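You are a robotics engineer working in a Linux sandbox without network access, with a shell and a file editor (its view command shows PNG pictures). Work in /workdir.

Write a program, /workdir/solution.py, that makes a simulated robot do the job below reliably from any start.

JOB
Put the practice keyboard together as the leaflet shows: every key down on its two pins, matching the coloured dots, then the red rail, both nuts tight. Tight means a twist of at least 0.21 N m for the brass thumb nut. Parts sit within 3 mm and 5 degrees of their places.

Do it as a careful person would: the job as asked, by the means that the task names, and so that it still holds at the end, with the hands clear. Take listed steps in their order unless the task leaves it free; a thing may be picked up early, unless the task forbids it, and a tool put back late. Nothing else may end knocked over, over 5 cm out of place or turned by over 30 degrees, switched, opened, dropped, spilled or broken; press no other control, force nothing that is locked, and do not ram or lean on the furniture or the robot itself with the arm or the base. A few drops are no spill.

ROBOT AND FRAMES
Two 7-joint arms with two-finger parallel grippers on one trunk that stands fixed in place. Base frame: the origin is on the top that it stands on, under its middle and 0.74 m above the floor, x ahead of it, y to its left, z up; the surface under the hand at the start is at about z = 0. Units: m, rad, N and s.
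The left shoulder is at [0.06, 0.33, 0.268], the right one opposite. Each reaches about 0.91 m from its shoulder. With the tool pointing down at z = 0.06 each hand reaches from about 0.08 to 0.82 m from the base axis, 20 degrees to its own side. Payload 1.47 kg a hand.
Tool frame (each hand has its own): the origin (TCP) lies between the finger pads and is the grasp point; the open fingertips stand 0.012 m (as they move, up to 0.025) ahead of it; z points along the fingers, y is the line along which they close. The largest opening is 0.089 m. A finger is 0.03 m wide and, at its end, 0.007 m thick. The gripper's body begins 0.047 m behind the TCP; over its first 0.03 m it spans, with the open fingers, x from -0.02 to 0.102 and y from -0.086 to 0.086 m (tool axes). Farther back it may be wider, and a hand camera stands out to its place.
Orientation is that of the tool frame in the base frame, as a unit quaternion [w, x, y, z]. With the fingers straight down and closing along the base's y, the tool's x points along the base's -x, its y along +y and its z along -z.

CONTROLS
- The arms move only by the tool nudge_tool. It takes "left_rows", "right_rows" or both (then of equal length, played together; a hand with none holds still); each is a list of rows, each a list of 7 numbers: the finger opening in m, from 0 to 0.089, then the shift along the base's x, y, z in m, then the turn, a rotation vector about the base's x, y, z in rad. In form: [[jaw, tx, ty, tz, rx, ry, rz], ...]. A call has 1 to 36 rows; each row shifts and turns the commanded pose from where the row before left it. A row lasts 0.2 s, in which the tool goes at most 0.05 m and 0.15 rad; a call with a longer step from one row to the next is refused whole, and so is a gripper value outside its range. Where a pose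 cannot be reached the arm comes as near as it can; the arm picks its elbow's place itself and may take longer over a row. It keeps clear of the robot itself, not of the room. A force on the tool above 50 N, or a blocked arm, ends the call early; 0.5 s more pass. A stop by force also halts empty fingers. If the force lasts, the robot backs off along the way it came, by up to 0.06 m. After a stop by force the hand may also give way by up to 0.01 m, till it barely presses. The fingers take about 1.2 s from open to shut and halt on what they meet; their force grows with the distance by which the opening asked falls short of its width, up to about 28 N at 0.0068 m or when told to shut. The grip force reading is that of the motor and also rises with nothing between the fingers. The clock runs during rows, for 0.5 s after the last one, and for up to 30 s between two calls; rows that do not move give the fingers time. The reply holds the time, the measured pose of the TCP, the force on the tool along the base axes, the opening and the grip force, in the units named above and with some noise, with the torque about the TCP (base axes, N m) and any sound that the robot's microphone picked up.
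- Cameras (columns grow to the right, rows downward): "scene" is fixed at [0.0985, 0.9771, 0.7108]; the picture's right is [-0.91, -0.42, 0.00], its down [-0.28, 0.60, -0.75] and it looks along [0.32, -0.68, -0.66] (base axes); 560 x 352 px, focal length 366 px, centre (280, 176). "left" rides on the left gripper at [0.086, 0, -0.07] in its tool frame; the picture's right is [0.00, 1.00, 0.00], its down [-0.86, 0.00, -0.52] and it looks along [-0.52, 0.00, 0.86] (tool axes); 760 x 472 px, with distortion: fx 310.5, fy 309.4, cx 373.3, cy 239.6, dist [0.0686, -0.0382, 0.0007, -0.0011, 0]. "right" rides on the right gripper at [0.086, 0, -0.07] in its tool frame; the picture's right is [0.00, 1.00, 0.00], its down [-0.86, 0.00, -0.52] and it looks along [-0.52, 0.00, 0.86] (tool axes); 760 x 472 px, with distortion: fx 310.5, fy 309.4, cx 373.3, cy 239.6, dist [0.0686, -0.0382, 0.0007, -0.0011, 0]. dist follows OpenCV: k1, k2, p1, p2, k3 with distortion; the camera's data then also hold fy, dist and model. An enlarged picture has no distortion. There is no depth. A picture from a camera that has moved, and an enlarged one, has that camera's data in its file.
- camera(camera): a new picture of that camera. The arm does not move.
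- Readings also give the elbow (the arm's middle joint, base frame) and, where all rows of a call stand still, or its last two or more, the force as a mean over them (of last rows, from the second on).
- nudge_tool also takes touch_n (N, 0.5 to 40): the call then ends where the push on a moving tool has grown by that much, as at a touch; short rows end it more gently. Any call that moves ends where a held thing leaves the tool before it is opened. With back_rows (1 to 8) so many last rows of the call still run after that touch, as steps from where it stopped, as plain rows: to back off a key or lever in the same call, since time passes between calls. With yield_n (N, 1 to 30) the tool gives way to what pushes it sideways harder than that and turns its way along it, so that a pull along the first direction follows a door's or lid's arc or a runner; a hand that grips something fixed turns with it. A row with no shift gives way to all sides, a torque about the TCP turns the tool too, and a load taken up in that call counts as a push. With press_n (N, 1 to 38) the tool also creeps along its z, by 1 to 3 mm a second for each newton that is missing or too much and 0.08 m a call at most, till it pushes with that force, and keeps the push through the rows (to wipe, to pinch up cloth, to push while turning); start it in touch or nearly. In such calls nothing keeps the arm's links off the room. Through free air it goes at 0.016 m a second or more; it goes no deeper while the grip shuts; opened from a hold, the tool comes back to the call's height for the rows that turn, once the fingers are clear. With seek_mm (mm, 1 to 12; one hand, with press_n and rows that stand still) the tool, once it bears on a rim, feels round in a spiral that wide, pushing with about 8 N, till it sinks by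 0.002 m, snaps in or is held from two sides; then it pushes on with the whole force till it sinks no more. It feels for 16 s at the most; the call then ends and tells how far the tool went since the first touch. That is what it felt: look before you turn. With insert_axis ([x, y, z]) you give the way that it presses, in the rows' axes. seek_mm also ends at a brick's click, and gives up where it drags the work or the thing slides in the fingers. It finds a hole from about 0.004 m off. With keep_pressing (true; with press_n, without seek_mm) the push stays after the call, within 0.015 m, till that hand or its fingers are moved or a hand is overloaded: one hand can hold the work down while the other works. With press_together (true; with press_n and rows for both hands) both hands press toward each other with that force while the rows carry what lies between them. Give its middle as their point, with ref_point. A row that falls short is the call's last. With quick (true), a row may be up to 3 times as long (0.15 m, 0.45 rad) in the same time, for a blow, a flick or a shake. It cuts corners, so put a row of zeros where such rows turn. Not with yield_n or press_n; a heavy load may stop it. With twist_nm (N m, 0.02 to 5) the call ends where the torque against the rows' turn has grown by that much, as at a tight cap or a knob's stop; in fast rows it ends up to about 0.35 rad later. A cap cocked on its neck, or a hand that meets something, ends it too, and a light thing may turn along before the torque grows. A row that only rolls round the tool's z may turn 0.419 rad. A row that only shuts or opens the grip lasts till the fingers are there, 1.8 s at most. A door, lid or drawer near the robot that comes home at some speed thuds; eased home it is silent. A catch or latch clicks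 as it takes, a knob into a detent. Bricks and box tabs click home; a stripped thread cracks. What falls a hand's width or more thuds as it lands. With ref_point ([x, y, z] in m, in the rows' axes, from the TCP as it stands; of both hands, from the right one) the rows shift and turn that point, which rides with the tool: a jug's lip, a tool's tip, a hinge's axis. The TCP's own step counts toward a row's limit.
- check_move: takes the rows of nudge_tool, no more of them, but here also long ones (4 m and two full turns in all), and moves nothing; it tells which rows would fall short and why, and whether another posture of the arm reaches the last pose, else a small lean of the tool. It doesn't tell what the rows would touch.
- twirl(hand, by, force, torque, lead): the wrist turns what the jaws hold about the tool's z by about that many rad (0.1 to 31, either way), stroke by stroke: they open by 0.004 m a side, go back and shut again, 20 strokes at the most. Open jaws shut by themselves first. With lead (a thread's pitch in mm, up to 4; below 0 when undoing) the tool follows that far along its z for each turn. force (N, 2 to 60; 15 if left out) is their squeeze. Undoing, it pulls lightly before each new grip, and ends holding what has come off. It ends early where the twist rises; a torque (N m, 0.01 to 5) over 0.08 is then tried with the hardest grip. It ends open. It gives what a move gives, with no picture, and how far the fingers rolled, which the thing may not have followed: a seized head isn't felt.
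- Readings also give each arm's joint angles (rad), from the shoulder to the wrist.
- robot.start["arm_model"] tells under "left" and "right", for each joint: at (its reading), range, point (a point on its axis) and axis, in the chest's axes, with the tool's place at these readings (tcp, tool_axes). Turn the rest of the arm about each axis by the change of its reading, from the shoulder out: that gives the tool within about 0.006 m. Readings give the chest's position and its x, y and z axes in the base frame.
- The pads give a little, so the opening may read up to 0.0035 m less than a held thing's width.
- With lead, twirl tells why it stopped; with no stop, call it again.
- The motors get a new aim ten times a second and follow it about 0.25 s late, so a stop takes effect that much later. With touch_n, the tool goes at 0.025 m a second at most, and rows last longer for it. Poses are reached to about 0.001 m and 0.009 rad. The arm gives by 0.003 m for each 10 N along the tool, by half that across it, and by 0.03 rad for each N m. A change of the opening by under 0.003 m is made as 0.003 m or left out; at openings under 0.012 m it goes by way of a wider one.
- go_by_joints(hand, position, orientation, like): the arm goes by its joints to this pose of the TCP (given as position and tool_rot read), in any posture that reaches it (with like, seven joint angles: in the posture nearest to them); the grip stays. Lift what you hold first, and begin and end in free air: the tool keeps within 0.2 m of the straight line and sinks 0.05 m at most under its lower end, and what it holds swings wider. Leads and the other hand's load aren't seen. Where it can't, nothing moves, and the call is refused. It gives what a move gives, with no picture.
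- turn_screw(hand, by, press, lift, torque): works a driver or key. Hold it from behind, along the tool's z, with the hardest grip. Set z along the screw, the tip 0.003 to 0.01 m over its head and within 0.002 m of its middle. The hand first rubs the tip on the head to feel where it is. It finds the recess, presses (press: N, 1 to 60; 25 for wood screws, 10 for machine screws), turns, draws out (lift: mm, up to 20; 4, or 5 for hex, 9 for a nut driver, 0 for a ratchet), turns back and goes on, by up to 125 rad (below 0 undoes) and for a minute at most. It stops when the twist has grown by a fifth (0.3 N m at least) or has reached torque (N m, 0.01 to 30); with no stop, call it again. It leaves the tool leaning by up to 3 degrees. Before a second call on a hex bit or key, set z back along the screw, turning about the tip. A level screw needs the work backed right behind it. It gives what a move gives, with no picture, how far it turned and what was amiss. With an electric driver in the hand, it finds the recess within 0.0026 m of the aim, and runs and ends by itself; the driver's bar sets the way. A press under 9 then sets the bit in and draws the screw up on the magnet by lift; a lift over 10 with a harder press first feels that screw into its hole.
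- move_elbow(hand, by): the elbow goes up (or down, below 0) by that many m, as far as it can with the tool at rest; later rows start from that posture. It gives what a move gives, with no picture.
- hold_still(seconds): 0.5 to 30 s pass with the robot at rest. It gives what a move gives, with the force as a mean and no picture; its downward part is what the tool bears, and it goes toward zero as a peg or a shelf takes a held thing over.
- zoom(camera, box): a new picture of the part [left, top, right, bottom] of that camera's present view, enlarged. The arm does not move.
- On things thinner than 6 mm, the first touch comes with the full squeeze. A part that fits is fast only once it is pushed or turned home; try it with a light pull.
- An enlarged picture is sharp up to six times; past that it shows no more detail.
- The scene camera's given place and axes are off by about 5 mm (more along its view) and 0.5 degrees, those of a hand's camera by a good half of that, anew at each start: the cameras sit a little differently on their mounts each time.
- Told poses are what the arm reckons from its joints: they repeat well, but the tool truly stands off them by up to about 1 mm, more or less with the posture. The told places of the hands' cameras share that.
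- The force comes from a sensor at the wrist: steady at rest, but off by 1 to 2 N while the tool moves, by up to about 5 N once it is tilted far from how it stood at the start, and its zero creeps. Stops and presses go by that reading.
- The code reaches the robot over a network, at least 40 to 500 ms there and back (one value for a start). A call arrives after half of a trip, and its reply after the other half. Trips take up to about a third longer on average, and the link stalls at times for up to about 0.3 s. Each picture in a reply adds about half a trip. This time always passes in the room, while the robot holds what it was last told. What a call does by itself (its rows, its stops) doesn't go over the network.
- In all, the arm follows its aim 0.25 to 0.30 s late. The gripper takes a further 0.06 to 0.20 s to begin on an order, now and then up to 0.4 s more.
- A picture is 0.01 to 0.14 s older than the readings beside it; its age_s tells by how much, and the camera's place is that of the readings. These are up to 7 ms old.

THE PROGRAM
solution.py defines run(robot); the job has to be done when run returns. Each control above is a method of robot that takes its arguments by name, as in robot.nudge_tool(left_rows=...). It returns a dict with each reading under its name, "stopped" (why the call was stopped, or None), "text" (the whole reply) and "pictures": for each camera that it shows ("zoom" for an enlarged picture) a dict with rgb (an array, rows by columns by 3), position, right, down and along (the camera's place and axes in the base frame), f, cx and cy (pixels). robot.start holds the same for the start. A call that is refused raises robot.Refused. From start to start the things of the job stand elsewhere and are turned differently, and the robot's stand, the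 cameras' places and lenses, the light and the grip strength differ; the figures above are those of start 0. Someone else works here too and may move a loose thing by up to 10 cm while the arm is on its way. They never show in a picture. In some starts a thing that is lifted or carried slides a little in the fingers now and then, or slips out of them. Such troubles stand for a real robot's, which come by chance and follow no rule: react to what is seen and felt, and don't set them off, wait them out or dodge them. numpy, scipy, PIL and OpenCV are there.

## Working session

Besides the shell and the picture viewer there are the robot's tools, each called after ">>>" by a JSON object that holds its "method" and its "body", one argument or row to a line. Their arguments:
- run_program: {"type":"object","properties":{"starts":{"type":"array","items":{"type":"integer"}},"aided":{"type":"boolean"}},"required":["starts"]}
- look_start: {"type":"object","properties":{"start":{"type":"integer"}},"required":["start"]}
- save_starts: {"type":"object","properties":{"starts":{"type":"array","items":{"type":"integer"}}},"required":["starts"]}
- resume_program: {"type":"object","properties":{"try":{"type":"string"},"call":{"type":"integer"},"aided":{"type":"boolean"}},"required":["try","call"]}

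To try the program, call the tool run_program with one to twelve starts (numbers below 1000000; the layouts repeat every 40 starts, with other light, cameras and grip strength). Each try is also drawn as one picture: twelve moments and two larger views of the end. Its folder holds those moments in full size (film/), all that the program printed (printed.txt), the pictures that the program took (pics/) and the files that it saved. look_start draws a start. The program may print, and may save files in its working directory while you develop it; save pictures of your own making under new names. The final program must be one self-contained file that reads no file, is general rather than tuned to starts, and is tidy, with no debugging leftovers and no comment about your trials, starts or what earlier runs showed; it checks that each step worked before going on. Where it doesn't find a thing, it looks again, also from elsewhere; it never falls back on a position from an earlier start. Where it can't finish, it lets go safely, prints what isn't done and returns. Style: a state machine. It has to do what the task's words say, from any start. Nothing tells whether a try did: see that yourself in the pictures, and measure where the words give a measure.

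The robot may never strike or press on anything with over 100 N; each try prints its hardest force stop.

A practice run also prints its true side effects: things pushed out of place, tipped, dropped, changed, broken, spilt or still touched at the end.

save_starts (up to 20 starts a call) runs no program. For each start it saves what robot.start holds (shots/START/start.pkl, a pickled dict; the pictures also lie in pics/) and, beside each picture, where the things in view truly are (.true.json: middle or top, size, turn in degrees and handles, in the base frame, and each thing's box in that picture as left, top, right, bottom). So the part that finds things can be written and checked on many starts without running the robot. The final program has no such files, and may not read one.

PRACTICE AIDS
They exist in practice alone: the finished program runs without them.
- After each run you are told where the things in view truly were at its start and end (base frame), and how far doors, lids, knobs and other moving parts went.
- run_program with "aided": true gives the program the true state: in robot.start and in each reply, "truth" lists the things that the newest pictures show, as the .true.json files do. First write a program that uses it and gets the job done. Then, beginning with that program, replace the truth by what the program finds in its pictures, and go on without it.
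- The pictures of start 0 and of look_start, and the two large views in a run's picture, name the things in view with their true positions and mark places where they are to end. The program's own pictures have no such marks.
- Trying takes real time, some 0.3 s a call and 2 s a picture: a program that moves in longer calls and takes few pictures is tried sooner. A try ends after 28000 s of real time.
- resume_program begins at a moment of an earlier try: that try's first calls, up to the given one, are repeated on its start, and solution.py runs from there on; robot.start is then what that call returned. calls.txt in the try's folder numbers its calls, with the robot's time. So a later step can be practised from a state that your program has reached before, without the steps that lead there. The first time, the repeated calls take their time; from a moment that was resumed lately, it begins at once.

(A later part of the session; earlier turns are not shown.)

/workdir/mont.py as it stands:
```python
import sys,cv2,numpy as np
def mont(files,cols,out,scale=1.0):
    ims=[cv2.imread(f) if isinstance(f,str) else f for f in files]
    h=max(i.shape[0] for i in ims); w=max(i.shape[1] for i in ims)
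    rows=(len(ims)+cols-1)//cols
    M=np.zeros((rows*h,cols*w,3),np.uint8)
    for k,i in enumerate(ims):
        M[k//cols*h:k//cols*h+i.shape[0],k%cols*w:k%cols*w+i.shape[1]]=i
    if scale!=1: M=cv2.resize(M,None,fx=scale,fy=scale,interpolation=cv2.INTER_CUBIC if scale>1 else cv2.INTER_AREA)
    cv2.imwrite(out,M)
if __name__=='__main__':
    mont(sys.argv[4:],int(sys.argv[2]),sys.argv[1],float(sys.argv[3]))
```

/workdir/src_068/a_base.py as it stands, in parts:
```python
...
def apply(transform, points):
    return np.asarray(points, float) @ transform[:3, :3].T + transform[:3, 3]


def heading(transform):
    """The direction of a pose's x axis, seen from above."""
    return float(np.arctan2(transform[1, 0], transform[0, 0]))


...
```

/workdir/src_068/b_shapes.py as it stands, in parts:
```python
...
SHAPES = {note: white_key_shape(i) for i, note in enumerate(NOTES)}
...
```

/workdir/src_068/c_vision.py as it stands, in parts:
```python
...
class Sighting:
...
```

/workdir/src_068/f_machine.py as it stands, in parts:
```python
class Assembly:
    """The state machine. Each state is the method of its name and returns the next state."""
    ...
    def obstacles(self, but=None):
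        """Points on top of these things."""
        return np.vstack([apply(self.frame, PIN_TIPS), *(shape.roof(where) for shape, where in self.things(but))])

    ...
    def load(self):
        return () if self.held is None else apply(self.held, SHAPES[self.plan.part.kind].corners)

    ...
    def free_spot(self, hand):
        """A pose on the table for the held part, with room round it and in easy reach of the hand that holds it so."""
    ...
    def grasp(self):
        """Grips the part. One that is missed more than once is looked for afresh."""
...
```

```bash
cd /workdir && python3 - <<'E'
import cv2
from mont import mont
ims=[]
for n in ['126_right','131_right','136_right','143_left','150_left','158_left','162_left','172_left','185_right','194_right','202_right','212_right']:
    im=cv2.imread(f'runs/071_start200/pics/{n}.png'); cv2.putText(im,n,(5,25),0,.9,(0,255,255),2); ims.append(im)
mont(ims,3,'v/a.png',.8)
E
cat src/e_job.py
```

```text
# ---------------------------------------------------------------- the job

@dataclass
class Step:
    """One line of the leaflet: a kind of part and its pose in the frame when it is in place."""
    name: str
    kind: str
    seat: np.ndarray
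    fitted: bool = False


def leaflet():
    def at(x, y, z, yaw=0.0):
        return pose(np.array([x, y, z]) * MM, yaw)

    steps = [Step(f"white key {note}", note, at(WHITE_PIN_X, y, FELT_Z)) for note, y in zip(NOTES, WHITE_Y)]
    steps += [Step(f"black key {k + 1}", "black", at(BLACK_PIN_X, y, FELT_Z)) for k, y in enumerate(BLACK_Y)]
    steps.append(Step("red rail", "rail", at(STUD_X, 0, CHEEK_Z, np.pi / 2)))
    steps += [Step(f"thumb nut {k + 1}", "nut", at(STUD_X, y, CHEEK_Z + 14)) for k, y in enumerate((STUD_Y, -STUD_Y))]
    return steps


def fitting_places(kind):
    """Where along a part it is gripped to be put in its seat, the best place first.

    Keys are held behind the balance pins and clear of the studs.
    """
    if kind in ("rail", "nut"):
        return np.arange(-15, -80, -15) * MM if kind == "rail" else np.zeros(1)
    in_frame = np.array([55, 60] if kind in (NOTES[0], NOTES[-1]) else [55, 65, 75, 85])
    return (in_frame - (BLACK_PIN_X if kind == "black" else WHITE_PIN_X)) * MM


def moving_places(kind):
    """Where along a key or the rail it can be gripped just to move it."""
    ends = SHAPES[kind].corners[:, 0]
    return np.linspace(ends.min() + 0.008, ends.max() - 0.008, 18)


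@dataclass
class Grasp:
    """A way to hold a part, or to push it with the shut fingers."""
    hand: np.ndarray        # in the part's own frame
    width: float
    lying: np.ndarray = None    # how the part is turned when this hand sets it down
    along: float = 0.0
    quarter: int = 0
    stroke: np.ndarray = None   # of a push, in the base frame


def side_grasp(kind, along, quarter=0, yaw=0.0, pitch=0.0):
    """The grasp at a place along a part, from above its top or some quarter turns round its length."""
    face, skin = pose(roll=quarter * np.pi / 2), SHAPES[kind].skin[:, :3]
    section = apply(inverse(face), skin[np.abs(skin[:, 0] - along) < 0.016])
    (_, left, bottom), (_, right, top) = section.min(0), section.max(0)
    depth = {"rail": 0.009, "nut": 0.011}.get(kind, 0.008)
    tips = bottom + np.clip(top - bottom - depth, 0.003 + 0.015 * abs(np.sin(pitch)), 0.012)
    hand = backed(face @ pose((along, (left + right) / 2, tips), yaw, pitch), fingertip(right - left))
    return Grasp(hand, right - left, inverse(face), along, quarter)


def turning_grasps(nut):
    """Grasps across the wheel of a nut that lies at a pose, each with what speaks against it.

    The hand leans one way as it takes the nut and the other way as it sets it down, and so
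    turns it toward upright. It may lean less toward its camera's side than away from it.
    """
    tilt, width = np.arccos(np.clip(nut[2, 2], -1, 1)), 2 * WHEEL_RADIUS * MM
    ground = apply(nut, SHAPES["nut"].skin[:, :3])[:, 2].min()
    wheel = apply(nut, (0, 0, 0.011))
    wheel[2] = max(wheel[2], ground + 0.008)
    yaws = np.arange(16) * np.pi / 8 if np.sin(tilt) < 0.3 else [np.arctan2(nut[1, 2], nut[0, 2])]
    sides = ((0, -0.52, 0.78), (np.pi, -0.78, 0.52))
    for yaw, (flip, back, forth), off in itertools.product(yaws, sides, range(-9, 10, 3)):
        for lean in np.linspace(back, forth, 6):
            tips = pose(wheel, yaw, lean) @ pose((-off * MM, 0, -0.0035))
            if apply(tips, grid((-0.015, 0.015), 0, 0))[:, 2].min() > ground + 0.001:
                left = max(tilt - (lean - back), 0)
                hand = inverse(nut) @ backed(tips @ pose(yaw=flip), fingertip(width))
                lying = pose(pitch=left - tilt) @ pose(yaw=-yaw) @ pose(-nut[:3, 3]) @ nut
                yield Grasp(hand, width, lying), 2 * left + 0.02 * abs(off)


def pushes(part, others):
    """Pushes that drive a hemmed-in part lengthwise, till its far end stands free of some points on other things."""
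    half = np.ptp(SHAPES[part.kind].corners[:, 0]) / 2
    for way in (0, np.pi):
        track = pose((*part.middle[:2], 0), heading(part.pose) + way)
        ahead = apply(inverse(track), others)[:, :2] - (half, 0)
        free = [far for far in np.arange(0.04, 0.15, 0.01)
                if not within(ahead, (far - 0.04, -0.035), (far + 0.02, 0.035)).any()]
        stances = grid((-np.pi / 2, np.pi / 2), (0, 0.3, -0.3), np.arange(-14, 15, 7) * MM)
        for far, (yaw, lean, aside) in itertools.product(free[:1], stances):
            tips = track @ pose((-half - 0.024, aside, 0.004 + 0.015 * abs(np.sin(lean))), yaw, lean)
            hand = inverse(part.pose) @ backed(tips, fingertip(0))
            yield Grasp(hand, 0, stroke=(far + 0.01) * track[:3, 0]), far + abs(lean) + 20 * abs(aside)


def gripper_clearance(hand, opening, points):
    """How far the gripper stays from the nearest of some points on other things."""
    inner = opening / 2 / MM
    solids = np.array([     # x from, x to, |y| from, |y| to, lowest z: pads, their backs, links, body, camera
        (-15.5, 15.5, inner, inner + 7.3, -25), (-9, 9, inner, inner + 14, -16.5), (-14, 14, inner, inner + 18, 13),
        (-9, 9, inner, inner + 26, 18), (-9, 9, inner, inner + 38, 26), (-9, 9, inner, inner + 60, 32),
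        (-31, 26, 0, 52, 46), (-112, -70, 0, 25, 63)]) * MM
    x, y, z = apply(inverse(hand), points).T[:, :, None]
    outside = np.maximum.reduce([solids[:, 0] - x, x - solids[:, 1], solids[:, 2] - abs(y), abs(y) - solids[:, 3],
                                 solids[:, 4] - z])
    return float(outside.min(initial=0.05))


@dataclass
class Plan:
    """One way to move a part, to its seat or else to a free spot on the table."""
    cost: float
    part: Sighting
    arm: Arm
    grasp: Grasp
    opening: float
    seat: np.ndarray = None     # in the frame
    roll: float = 0.0           # the hand leans away from a high neighbour; the part comes into line as it is gripped

    @property
    def hand(self):
        return leant(self.part.pose @ self.grasp.hand, self.roll)


# Camera places for the left arm, mirrored for the right: over the table (x, y, yaw),
# and about the frame's middle (x, y, z, yaw, tilt).
LOOKOUTS = [(0.42, 0.13, 0.0), (0.18, 0.09, -0.5), (0.27, 0.28, 0.0), (0.26, 0.47, 0.65), (0.33, 0.5, 1.5)]
STUDY = [(-0.02, 0, 0.27, 0, 0.5), (-0.13, 0.09, 0.27, -0.5, 0.3), (-0.14, 0, 0.22, 0, 0.05),
         (-0.13, -0.09, 0.27, 0.6, 0.3), (0, -0.08, 0.25, 1.57, 0.4), (-0.02, -0.1, 0.2, 1.57, 0),
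         (0.04, -0.05, 0.29, 2.5, 0.4)]
MEETING = (0.33, 0, 0.17)   # where one hand passes a part to the other
NEAREST = 0.17          # the wrist's least reach from the shoulder
WRIST = (0, 0, 0.15)

# Spreads for the fits. The pads keep a part parallel to themselves.
IN_HAND = (0.002, 0.001, 0.001, 1e-5, 0.03, 0.008)
RAIL_IN_HAND = (0.002, 0.001, 0.0005, 1e-5, 0.03, 1e-5)
UNCALIBRATED = (0.01, 0.01, 0.005, 0.008, 0.008, 0.08)
STANDING = (0.003, 0.003, 0.0005, 0.001, 0.001, 0.01)
SEATED = (0.001, 0.0003, 0.003, 0.003, 0.03, 0.003)
ROUND_ABOUT = [pose((x * MM, y * MM, 0)) for x, y, _ in grid((-9, 0, 9), (-9, 0, 9), 0)]

BORNE_OUT = 0.15        # least share of a fallen part that the pictures have to bear out; twice that of a nut
SNUG, TIGHT = 0.26, 0.24    # N m: the twist that ends a stroke, and that held at rest. The job asks for 0.21
PITCH = 0.001
NEAR_ENOUGH = 0.004     # the fingers may stop this short of a grasp
MOST_STROKES, MOST_VISITS, MOST_PLANS = 30, 14, 60

CELL = 0.005
TABLE_X, TABLE_Y = np.arange(0, 0.65, CELL), np.arange(-0.85, 0.9, CELL)
TABLE_CELLS = np.stack(np.meshgrid(TABLE_X, TABLE_Y, 0, indexing="ij"), -1)[:, :, 0]
CLUTTER_HEIGHT = 0.12   # assumed for whatever else stands on the table


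def alike(a, b):
    """Whether two hand poses are much the same."""
    return apart(a, b) < 0.009 and np.trace(inverse(a) @ b) > 3.993


def believable(seen):
    return seen.share > 0.7 and seen.colour > (1.25 - seen.share if seen.kind == "nut" else 0.6) and seen.count >= 25


def upturned_nut(views, guess):
    """The nut near a pose on the table, if some pictures show that it lies with its hub up."""
    pairs = [[fit_flat(view, kind, guess) for kind in ("upturned", "nut")] for view in views]
    rows = [(over.share, upright.share, *over.pose[:2, 3]) for over, upright in pairs if over.count > 30]
    share, upright_share, x, y = np.median(rows or np.zeros((1, 4)), axis=0)
    if share < max(0.65, upright_share - 0.15):
        return None
    return Sighting("nut", pose((x, y, 0.016), 0, np.pi), astray=True)


def confirm_standing(views, part):
    """The part as some pictures show it standing on the table, if they do. A nut may stand either way up."""
    middle, nut = SHAPES[part.kind].middle, part.kind == "nut"
    if (part.pose[2, 2] < 0.9 and part.kind not in ("rail", "nut")) or part.middle[2] > middle[2] + 0.008:
        return None
    guess = pose((*part.middle[:2], 0), heading(part.pose)) @ pose((-middle[0], -middle[1], 0))
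    if nut and (upturned := upturned_nut(views, guess)):
        return upturned
    fits = [refit(view, part.kind, guess, reach=7 * MM) for view in views]
    fits = [seen for seen in fits if believable(seen) and seen.share > (0.85 if part.astray else 0.7) - 0.07 * nut]
    return max(fits, key=lambda seen: seen.merit) if len(fits) > (part.astray and nut) else None


def on_cells(points):
    """The table's cells that lie under some points."""
    covered = np.zeros(TABLE_CELLS.shape[:2], bool)
    cells = np.rint((points - TABLE_CELLS[0, 0])[:, :2] / CELL).astype(int)
    covered[tuple(cells[((cells >= 0) & (cells < covered.shape)).all(1)].T)] = True
    return covered


def key_release(step, held):
    """A key's pose in the frame as it is let go.

    The fingers have to stay above the neighbours, so the key is tilted nose down
    till its front pin has entered as well; it slides the rest down its pins.
    """
    black = step.kind == "black"
    beside = CHEEK_Z if step.kind in (NOTES[0], NOTES[-1]) else FELT_Z + 20
    front = ((BLACK_FRONT_X - BLACK_PIN_X) if black else (WHITE_FRONT_X - WHITE_PIN_X)) * MM
    tip = apply(inverse(held), [-0.015, 0, -fingertip(0)])
    nose = (FELT_Z + 3.5) * MM
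    tilt = np.clip(((beside + 1) * MM - tip[2] - nose) / (tip[0] - front), 0, 0.1)
    return pose(step.seat[:3, 3] + (0, 0, nose - FELT_Z * MM - front * tilt), 0, -tilt)


def descent(goal, height, snags, radius, lean=0.0):
    """A part's poses on its way down to a goal, from a height above it.

    Within the ranges of height where it may snag on a tip, it creeps and circles by `radius`.
    It leans lengthwise for most of the way, so that one end meets its tip before the other.
    """
    way = []
    while height > 0:
        circling = radius and any(low < height <= high for low, high in snags)
        phase = len(way) * np.pi / 3
        circle = radius * circling * np.array([np.cos(phase), np.sin(phase), 0, 0, 0, 5.5 * np.sin(1.4 * phase)])
        way.append(raised(goal, height) @ twist(circle) @ pose(pitch=lean * min(height / 0.012, 1)))
        creep = 0.3 * MM if circling else 4 * MM
        height = max([height - creep] + [high for _, high in snags if high < height])
    return way + [goal]


class State(Enum):
    ORIENT = auto()
    CALIBRATE = auto()
    SURVEY = auto()
    CHOOSE = auto()
    HUNT = auto()
    LOCATE = auto()
    PUSH = auto()
    GRASP = auto()
    HANDOVER = auto()
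    SHIFT = auto()
    CARRY = auto()
    LOWER = auto()
    SPIN = auto()
    TIGHTEN = auto()
    RELEASE = auto()
    INSPECT = auto()
    RECOVER = auto()
    FINISH = auto()
```

View /workdir/v/a.png

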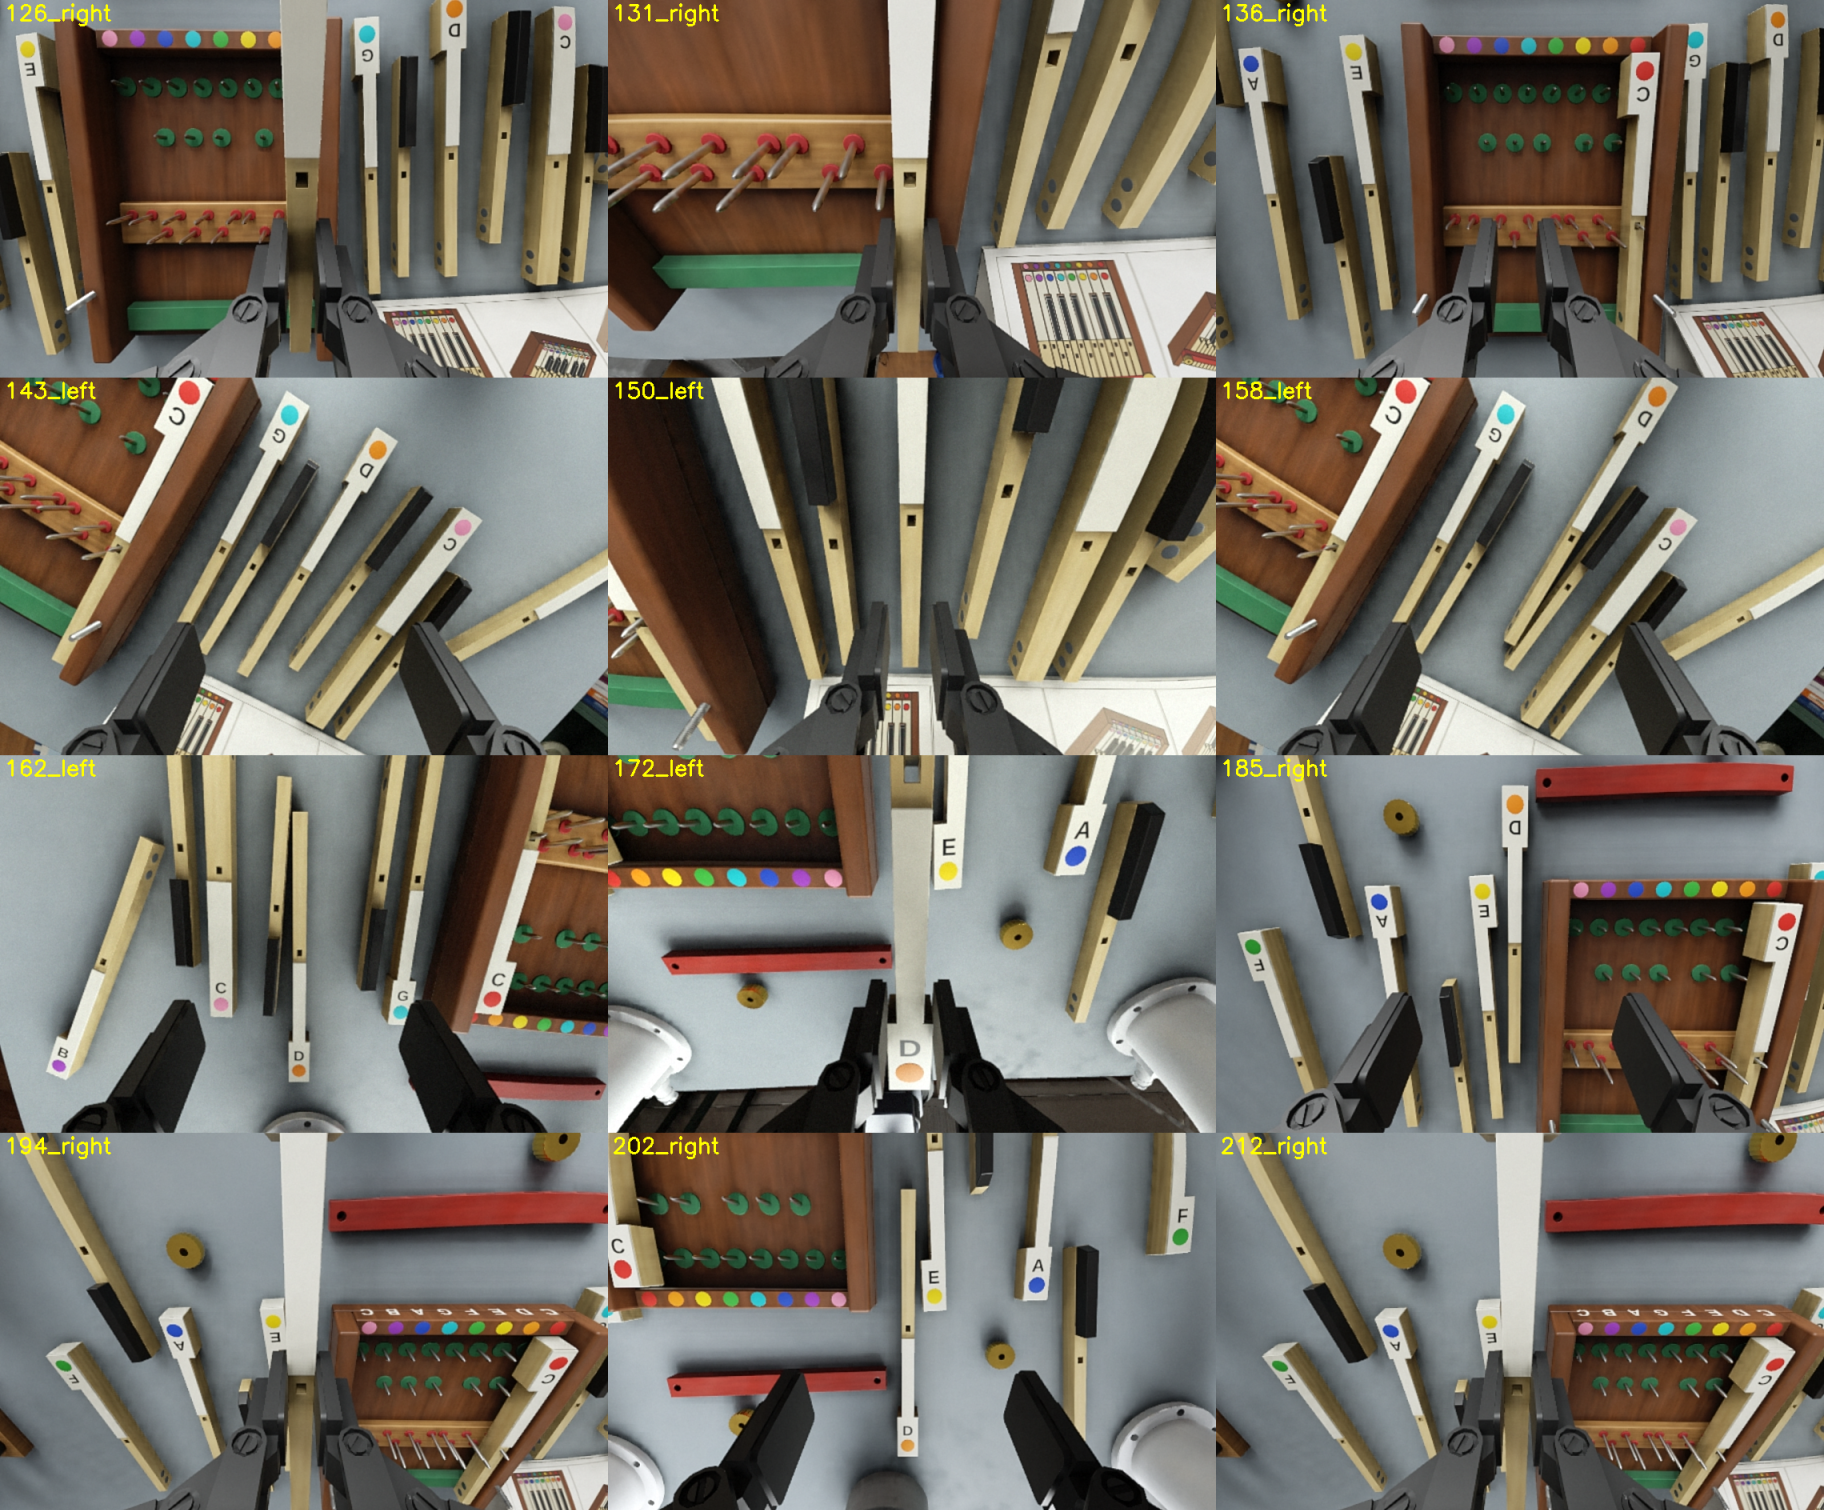

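```bash
cd /workdir
cp solution.py final_070.py; grep -n "corners" src/b_shapes.py; sed -n '/^class Shape/,/^def /p' src/b_shapes.py; sed -n '/^class Sighting/,/^def /p' src/c_vision.py; ls -d runs/*/ | wc -l; for r in 069 064 062 061 060 059 058; do ls -d runs/${r}_start* 2>/dev/null | tr '\n' ' '; echo; done; ls runs/069_start179 | head -40 | tr '\n' ' '
```

```text
52:        self.corners = np.zeros((0, 3))     # a few points along the boxes' edges
60:    def face(self, corners, material, breadth, skip=()):
61:        """A flat face; its corners run anticlockwise as seen from outside."""
62:        corners = np.array(corners, float)
63:        following = np.roll(corners, -1, 0)
64:        normal = unit(np.cross(corners, following).sum(0))
65:        for side, (a, b) in enumerate(zip(corners, following)):
75:        corners = [(x0, y0, z), (x1, y0, z), (x1, y1, z), (x0, y1, z)]
76:        self.face(corners, material, min(x1 - x0, y1 - y0), skip)
80:        corners = [(x0, y, z0), (x0, y, z1), (x1, y, z1), (x1, y, z0)]
81:        self.face(corners[::side], material, z1 - z0)
94:        self.corners = np.vstack([self.corners, np.array(grid(np.linspace(x0, x1, 5), (y0, y1), (z0, z1))) * MM])
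104:        """A round body, from the (radius, z) corners of its outline, from the bottom up."""
113:            self.corners = np.vstack([self.corners, MM * ring(r1, z1)])
125:        return (self.corners.min(0) + self.corners.max(0)) / 2
class Shape:
    """A rigid part, given in mm: outlines of its faces, colour marks and solid boxes."""

    def __init__(self):
        self.rim = np.zeros((0, 11))    # point, tangent, face normal, material, face breadth
        self.marks = []                 # (points on top, material, expected or not)
        self.boxes = []                 # (low corner, high corner)
        self.skin = np.zeros((0, 7))    # all over the boxes: point, normal, material
        self.corners = np.zeros((0, 3))     # a few points along the boxes' edges

    def _add_rim(self, points, tangents, normal, material, breadth):
        rows = np.zeros((len(points), 11))
        rows[:, :3], rows[:, 3:6], rows[:, 6:9] = points * MM, tangents, normal
        rows[:, 9], rows[:, 10] = MATERIAL_NAMES.index(material), breadth * MM
        self.rim = np.vstack([self.rim, rows])

    def face(self, corners, material, breadth, skip=()):
        """A flat face; its corners run anticlockwise as seen from outside."""
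        corners = np.array(corners, float)
        following = np.roll(corners, -1, 0)
        normal = unit(np.cross(corners, following).sum(0))
        for side, (a, b) in enumerate(zip(corners, following)):
            length = np.linalg.norm(b - a)
            if length < 3 or side in skip:
                continue
            count = int(max(3, length / 5))
            margin = min(0.35, 2.5 / length)
            share = np.linspace(margin, 1 - margin, count)[:, None]
            self._add_rim(a + share * (b - a), unit(b - a), normal, material, breadth)

    def top(self, x0, x1, y0, y1, z, material, skip=()):
        corners = [(x0, y0, z), (x1, y0, z), (x1, y1, z), (x0, y1, z)]
        self.face(corners, material, min(x1 - x0, y1 - y0), skip)

    def flank(self, x0, x1, y, z0, z1, side, material):
        """An upright face that looks along +y (side 1) or -y (side -1)."""
        corners = [(x0, y, z0), (x0, y, z1), (x1, y, z1), (x1, y, z0)]
        self.face(corners[::side], material, z1 - z0)

    def disc(self, x, y, z, radius, material, count=16):
        angle = np.arange(count) * 2 * np.pi / count
        ring = np.c_[np.cos(angle), np.sin(angle), 0 * angle]
        self._add_rim((x, y, z) + radius * ring, np.cross(UP, ring), UP, material, 2 * radius)

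    def mark(self, points, material, expected=True):
        self.marks.append((np.array(points, float) * MM, material, expected))

    def box(self, x0, x1, y0, y1, z0, z1, material):
        low, high = np.array([x0, y0, z0]) * MM, np.array([x1, y1, z1]) * MM
        self.boxes.append((low, high))
        self.corners = np.vstack([self.corners, np.array(grid(np.linspace(x0, x1, 5), (y0, y1), (z0, z1))) * MM])
        steps = [np.linspace(a, b, int((b - a) / 0.0025) + 2) for a, b in zip(low, high)]
        for axis, (end, way) in itertools.product(range(3), ((0, -1), (-1, 1))):
            points = grid(*(values[end] if k == axis else values for k, values in enumerate(steps)))
            rest = np.r_[way * np.eye(3)[axis], MATERIAL_NAMES.index(material)]
            self.skin = np.vstack([self.skin, np.c_[points, np.tile(rest, (len(points), 1))]])
        outside = self.skin[:, :3] + 0.5 * MM * self.skin[:, 3:6]
        self.skin = self.skin[~np.any([within(outside, *box) for box in self.boxes], 0)]

    def lathe(self, profile, material):
        """A round body, from the (radius, z) corners of its outline, from the bottom up."""
        for (r0, z0), (r1, z1) in zip(profile, profile[1:]):
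            length = np.hypot(r1 - r0, z1 - z0)
            shares = np.arange(0.5, round(length / 2)) / round(length / 2)
            for radius, z in zip(r0 + shares * (r1 - r0), z0 + shares * (z1 - z0)):
                count = int(radius * length / len(shares) * 1.25)
                rows = [MM * ring(radius, z, count), ring(z1 - z0, r0 - r1, count) / length]
                rows.append(np.full((count, 1), MATERIAL_NAMES.index(material)))
                self.skin = np.vstack([self.skin, np.hstack(rows)])
            self.corners = np.vstack([self.corners, MM * ring(r1, z1)])

    def paint(self, x0, x1, y0, y1, z0, z1, material):
        chosen = within(self.skin[:, :3] / MM, (x0, y0, z0), (x1, y1, z1))
        self.skin[chosen, 6] = MATERIAL_NAMES.index(material)

    def roof(self, where):
        """Points all over the upper side of the shape at a pose."""
        return apply(where, self.skin[self.skin[:, 3:6] @ where[2, :3] > 0.3, :3])

    @property
    def middle(self):
        return (self.corners.min(0) + self.corners.max(0)) / 2


def within(points, low, high):
class Sighting:
    kind: str
    pose: np.ndarray
    share: float = 0.0      # of the outline points in view, those that met an edge
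    ends: float = 0.0       # the same for the outlines that run crosswise
    count: int = 0          # outline points in view
    colour: float = 0.0     # how well the colours agree
    astray: bool = False    # toppled, or lying on something

    @property
    def merit(self):
        return self.share * self.colour * self.count

    @property
    def middle(self):
        return apply(self.pose, SHAPES[self.kind].middle)


LYING = (0.01, 0.01, 0.0003, 0.002, 0.002, 0.08)    # spread of a thing flat on the table


def colour_match(view, shape, poses, least_shown, glare=False):
230
runs/069_start179 runs/069_start180 runs/069_start181 runs/069_start182 runs/069_start183 runs/069_start184 runs/069_start185 runs/069_start186 runs/069_start187 runs/069_start188 runs/069_start189 
runs/064_start162 runs/064_start170 runs/064_start171 runs/064_start172 runs/064_start173 runs/064_start174 runs/064_start175 runs/064_start176 runs/064_start177 runs/064_start178 
runs/062_start122 runs/062_start125 runs/062_start126 runs/062_start131 runs/062_start149 runs/062_start154 runs/062_start155 runs/062_start157 runs/062_start158 runs/062_start46 
runs/061_start132 
runs/060_start132 
runs/059_start132 
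runs/058_start132 
calls.txt film film.png log.txt pics printed.txt solution.py state119.z state145.z state164.z state186.z state205.z state230.z state249.z state275.z state297.z state319.z state362.z state387.z state414.z state439.z state544.z state66.z state663.z state92.z 
```

```bash
cd /workdir && cat > t_spot.py <<'E'
"""python3 t_spot.py MODULE PART NPARTS : does a shifted part end where it can be gripped for fitting?"""
import sys,glob,pickle,zlib,importlib,time,numpy as np
from collections import Counter
S=importlib.import_module(sys.argv[1]); part_no,nparts=map(int,sys.argv[2:4])
class Mock:
    class Refused(Exception): pass
    def __init__(s,st): s.start=pickle.load(open(f'shots/{st}/start.pkl','rb'))
    def camera(s,camera): return s.start
def setup(f):
    st=int(f.split('start')[1].split('/')[0])%40
    H=pickle.loads(zlib.decompress(open(f,'rb').read()))
    A=S.Assembly(Mock(st))
    A.frame,A.leads,A.foreign,A.viewed,A.bare,A.field=H['frame'],[],H['foreign'],H['viewed'],H['bare'],H['field']
    A.loose=[S.Sighting(*x) for x in H['loose']]
    for s,x in zip(A.steps,H['fit']): s.fitted=x
    for a in A.arms: a.can_reach=lambda *a,**k: True
    return A
def files():
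    best={}
    for d in sorted(glob.glob('runs/0[4-7]*_start*')):
        fs=sorted(glob.glob(d+'/state*.z'),key=lambda f:int(f.split('state')[1][:-2]))
        if len(fs)>12: best[int(d.split('start')[1])%40]=fs
    return [best[k] for k in sorted(best)]
if __name__=='__main__':
  tally=Counter(); cpu=[]
  for n,fs in enumerate(files()):
    if n%nparts!=part_no: continue
    rng=np.random.default_rng(n)
    for f in (fs[0],fs[1],fs[3]):
        A=setup(f)
        A.step=next(s for s in A.steps if not s.fitted)
        part=next((p for p in A.loose if p.kind==A.step.kind),None)
        if part is None: continue
        plans=sorted([p for a in A.arms for p in A.plans(part,a) if p.seat is None and p.grasp.width and p.grasp.quarter==0],key=lambda p:p.cost)
        plans=[p for p in plans if p.cost<plans[0].cost+1.2]
        if not plans: continue
        for plan in [plans[0],plans[rng.integers(len(plans))]]:
            A=setup(f); A.step=next(s for s in A.steps if not s.fitted); p=next(p for p in A.loose if p.kind==A.step.kind)
            plan.part=p; plan.arm=next(a for a in A.arms if a.name==plan.arm.name); trail=[]
            for k in range(4):
                A.loose.remove(plan.part); A.plan,A.arm=plan,plan.arm
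                t=time.process_time(); spot=A.free_spot(plan.grasp.hand); cpu.append(time.process_time()-t)
                if hasattr(A,'spots'): A.spots.append(spot)
                p=S.Sighting(p.kind,spot); gap=np.min(np.linalg.norm(S.apply(spot,S.SHAPES[p.kind].skin[::7,:3])[:,None,:2]-A.obstacles()[None,::5,:2],axis=-1)); A.loose.append(p)
                plan=min([q for a in A.arms for q in A.plans(p,a)],key=lambda q:q.cost)
                trail.append(f'({spot[0,3]:.2f},{spot[1,3]:.2f},{np.degrees(S.heading(spot)):.0f}) gap {gap*1e3:.0f} cost {plan.cost:.2f}')
                tally['gap<6']+=gap<.006
                if plan.seat is not None or not plan.grasp.width: break
            res='loop' if plan.seat is None else k+1; tally[res]+=1
            if res!=1 or plan.cost>1.0 or gap<.006: print(f,p.kind,res,*trail,flush=True)
  print(dict(tally),'cpu',np.mean(cpu).round(2),np.max(cpu).round(2))
E
python3 -c "
import sys; sys.argv=['','final_070','0','1']
import t_spot; print(len(t_spot.files()))"
(OMP_NUM_THREADS=1 timeout 560 python3 t_spot.py final_070 0 2 > v/s0.txt 2>&1 &  OMP_NUM_THREADS=1 timeout 560 python3 t_spot.py final_070 1 2 > v/s1.txt 2>&1; wait); cat v/s0.txt v/s1.txt | cut -c1-230
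```

```text
40
runs/044_start80/state65.z C loop (0.23,-0.04,-4) gap 11 cost 1.37 (0.23,-0.04,-4) gap 11 cost 1.37 (0.23,-0.04,-4) gap 11 cost 1.37 (0.23,-0.04,-4) gap 11 cost 1.37
runs/044_start80/state65.z C 1 (0.21,-0.06,146) gap 1 cost 0.63
runs/046_start124/state61.z C 1 (0.21,-0.07,-60) gap 2 cost 0.52
runs/046_start124/state61.z C loop (0.33,-0.04,-0) gap 5 cost 1.58 (0.33,-0.04,-0) gap 5 cost 1.58 (0.33,-0.04,-0) gap 5 cost 1.58 (0.33,-0.04,-0) gap 5 cost 1.58
runs/046_start124/state84.z D 1 (0.21,-0.07,-60) gap 1 cost 0.52
runs/046_start124/state84.z D 1 (0.20,-0.11,30) gap 0 cost 0.54
runs/046_start124/state103.z D 1 (0.21,-0.07,-60) gap 4 cost 0.52
runs/064_start170/state66.z C loop (0.41,-0.06,-4) gap 1 cost 5.97 (0.20,0.11,-64) gap 9 cost 1.27 (0.23,-0.18,-4) gap 12 cost 1.30 (0.20,0.11,-64) gap 9 cost 1.27
runs/064_start170/state66.z C loop (0.41,-0.06,-4) gap 1 cost 5.97 (0.20,0.11,-64) gap 9 cost 1.27 (0.23,-0.18,-4) gap 12 cost 1.30 (0.20,0.11,-64) gap 9 cost 1.27
runs/064_start172/state68.z C 2 (0.39,0.11,2) gap 2 cost 4.64 (0.21,0.18,92) gap 0 cost 0.64
runs/064_start172/state68.z C 1 (0.20,0.12,-88) gap 1 cost 0.57
runs/064_start172/state94.z D 1 (0.39,0.11,2) gap 5 cost 0.57
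runs/064_start172/state94.z D 2 (0.25,0.07,2) gap 6 cost 1.40 (0.19,0.11,92) gap 0 cost 0.56
runs/064_start174/state66.z C loop (0.38,-0.01,5) gap 0 cost 6.07 (0.38,-0.01,5) gap 0 cost 6.07 (0.38,-0.01,5) gap 0 cost 6.07 (0.38,-0.01,5) gap 0 cost 6.07
runs/064_start174/state66.z C loop (0.38,-0.01,5) gap 0 cost 6.07 (0.38,-0.01,5) gap 0 cost 6.07 (0.38,-0.01,5) gap 0 cost 6.07 (0.38,-0.01,5) gap 0 cost 6.07
runs/064_start174/state89.z D 1 (0.38,-0.01,5) gap 0 cost 5.29
runs/064_start174/state89.z D 1 (0.38,-0.01,5) gap 0 cost 5.29
runs/064_start174/state135.z F 1 (0.38,-0.01,5) gap 0 cost 5.46
runs/064_start174/state135.z F 1 (0.38,-0.01,5) gap 0 cost 5.46
runs/064_start176/state69.z C 1 (0.29,-0.23,-116) gap 14 cost 1.03
runs/069_start182/state63.z C 1 (0.38,0.12,-2) gap 2 cost 4.59
runs/069_start186/state67.z C 2 (0.37,0.04,-5) gap 0 cost 6.36 (0.18,-0.16,-95) gap 12 cost 0.61
runs/069_start186/state67.z C 3 (0.31,-0.09,-5) gap 11 cost 1.66 (0.37,0.04,-5) gap 0 cost 6.36 (0.18,-0.16,-95) gap 12 cost 0.61
runs/069_start186/state93.z D 1 (0.37,0.04,-5) gap 0 cost 5.29
runs/054_start150/state106.z D 1 (0.43,-0.01,-4) gap 0 cost 5.11
runs/054_start150/state155.z F 1 (0.36,0.24,-4) gap 10 cost 1.03
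runs/054_start152/state72.z C 2 (0.24,-0.08,3) gap 3 cost 1.59 (0.37,-0.17,3) gap 12 cost 1.10
runs/062_start154/state63.z C 1 (0.23,0.09,90) gap 17 cost 1.19
runs/062_start154/state93.z D 1 (0.23,0.09,90) gap 17 cost 1.21
runs/062_start154/state93.z D 1 (0.23,0.09,90) gap 17 cost 1.21
{'gap<6': np.int64(35), 'loop': 6, 1: 109, 2: 4, 3: 1} cpu 0.45 0.54
runs/046_start121/state61.z C 2 (0.39,-0.11,0) gap 3 cost 1.50 (0.34,-0.16,0) gap 14 cost 0.72
runs/046_start123/state65.z C 2 (0.33,0.18,2) gap 1 cost 3.03 (0.30,-0.18,2) gap 10 cost 1.04
runs/046_start123/state65.z C 2 (0.36,0.03,2) gap 0 cost 6.15 (0.22,-0.18,2) gap 14 cost 0.69
runs/046_start123/state137.z F 2 (0.34,0.18,2) gap 2 cost 2.95 (0.28,-0.18,2) gap 12 cost 0.81
runs/046_start123/state137.z F 1 (0.24,-0.14,2) gap 1 cost 0.57
runs/064_start173/state65.z C loop (0.34,-0.01,4) gap 0 cost 6.05 (0.34,-0.01,4) gap 0 cost 6.05 (0.34,-0.01,4) gap 0 cost 6.05 (0.34,-0.01,4) gap 0 cost 6.05
runs/064_start173/state65.z C loop (0.34,-0.01,4) gap 0 cost 6.05 (0.34,-0.01,4) gap 0 cost 6.05 (0.34,-0.01,4) gap 0 cost 6.05 (0.34,-0.01,4) gap 0 cost 6.05
runs/064_start173/state88.z D 1 (0.16,-0.14,94) gap 6 cost 0.53
runs/064_start173/state88.z D 2 (0.46,0.32,-86) gap 1 cost 1.77 (0.36,0.48,154) gap 23 cost 0.51
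runs/064_start173/state135.z F 1 (0.34,-0.01,4) gap 1 cost 5.69
runs/064_start177/state88.z D 2 (0.23,-0.04,59) gap 0 cost 1.37 (0.20,-0.67,-1) gap 14 cost 0.60
runs/069_start179/state92.z D loop (0.36,0.11,0) gap 2 cost 1.58 (0.39,0.11,0) gap 2 cost 1.67 (0.39,0.11,0) gap 2 cost 1.67 (0.39,0.11,0) gap 2 cost 1.67
runs/069_start185/state138.z F 2 (0.35,0.04,-1) gap 5 cost 1.50 (0.22,0.15,119) gap 18 cost 0.68
runs/054_start153/state67.z C 2 (0.31,-0.02,-62) gap 0 cost 1.58 (0.15,0.60,28) gap 49 cost 0.62
{'gap<6': np.int64(23), 1: 105, 2: 8, 'loop': 3} cpu 0.46 0.54
```

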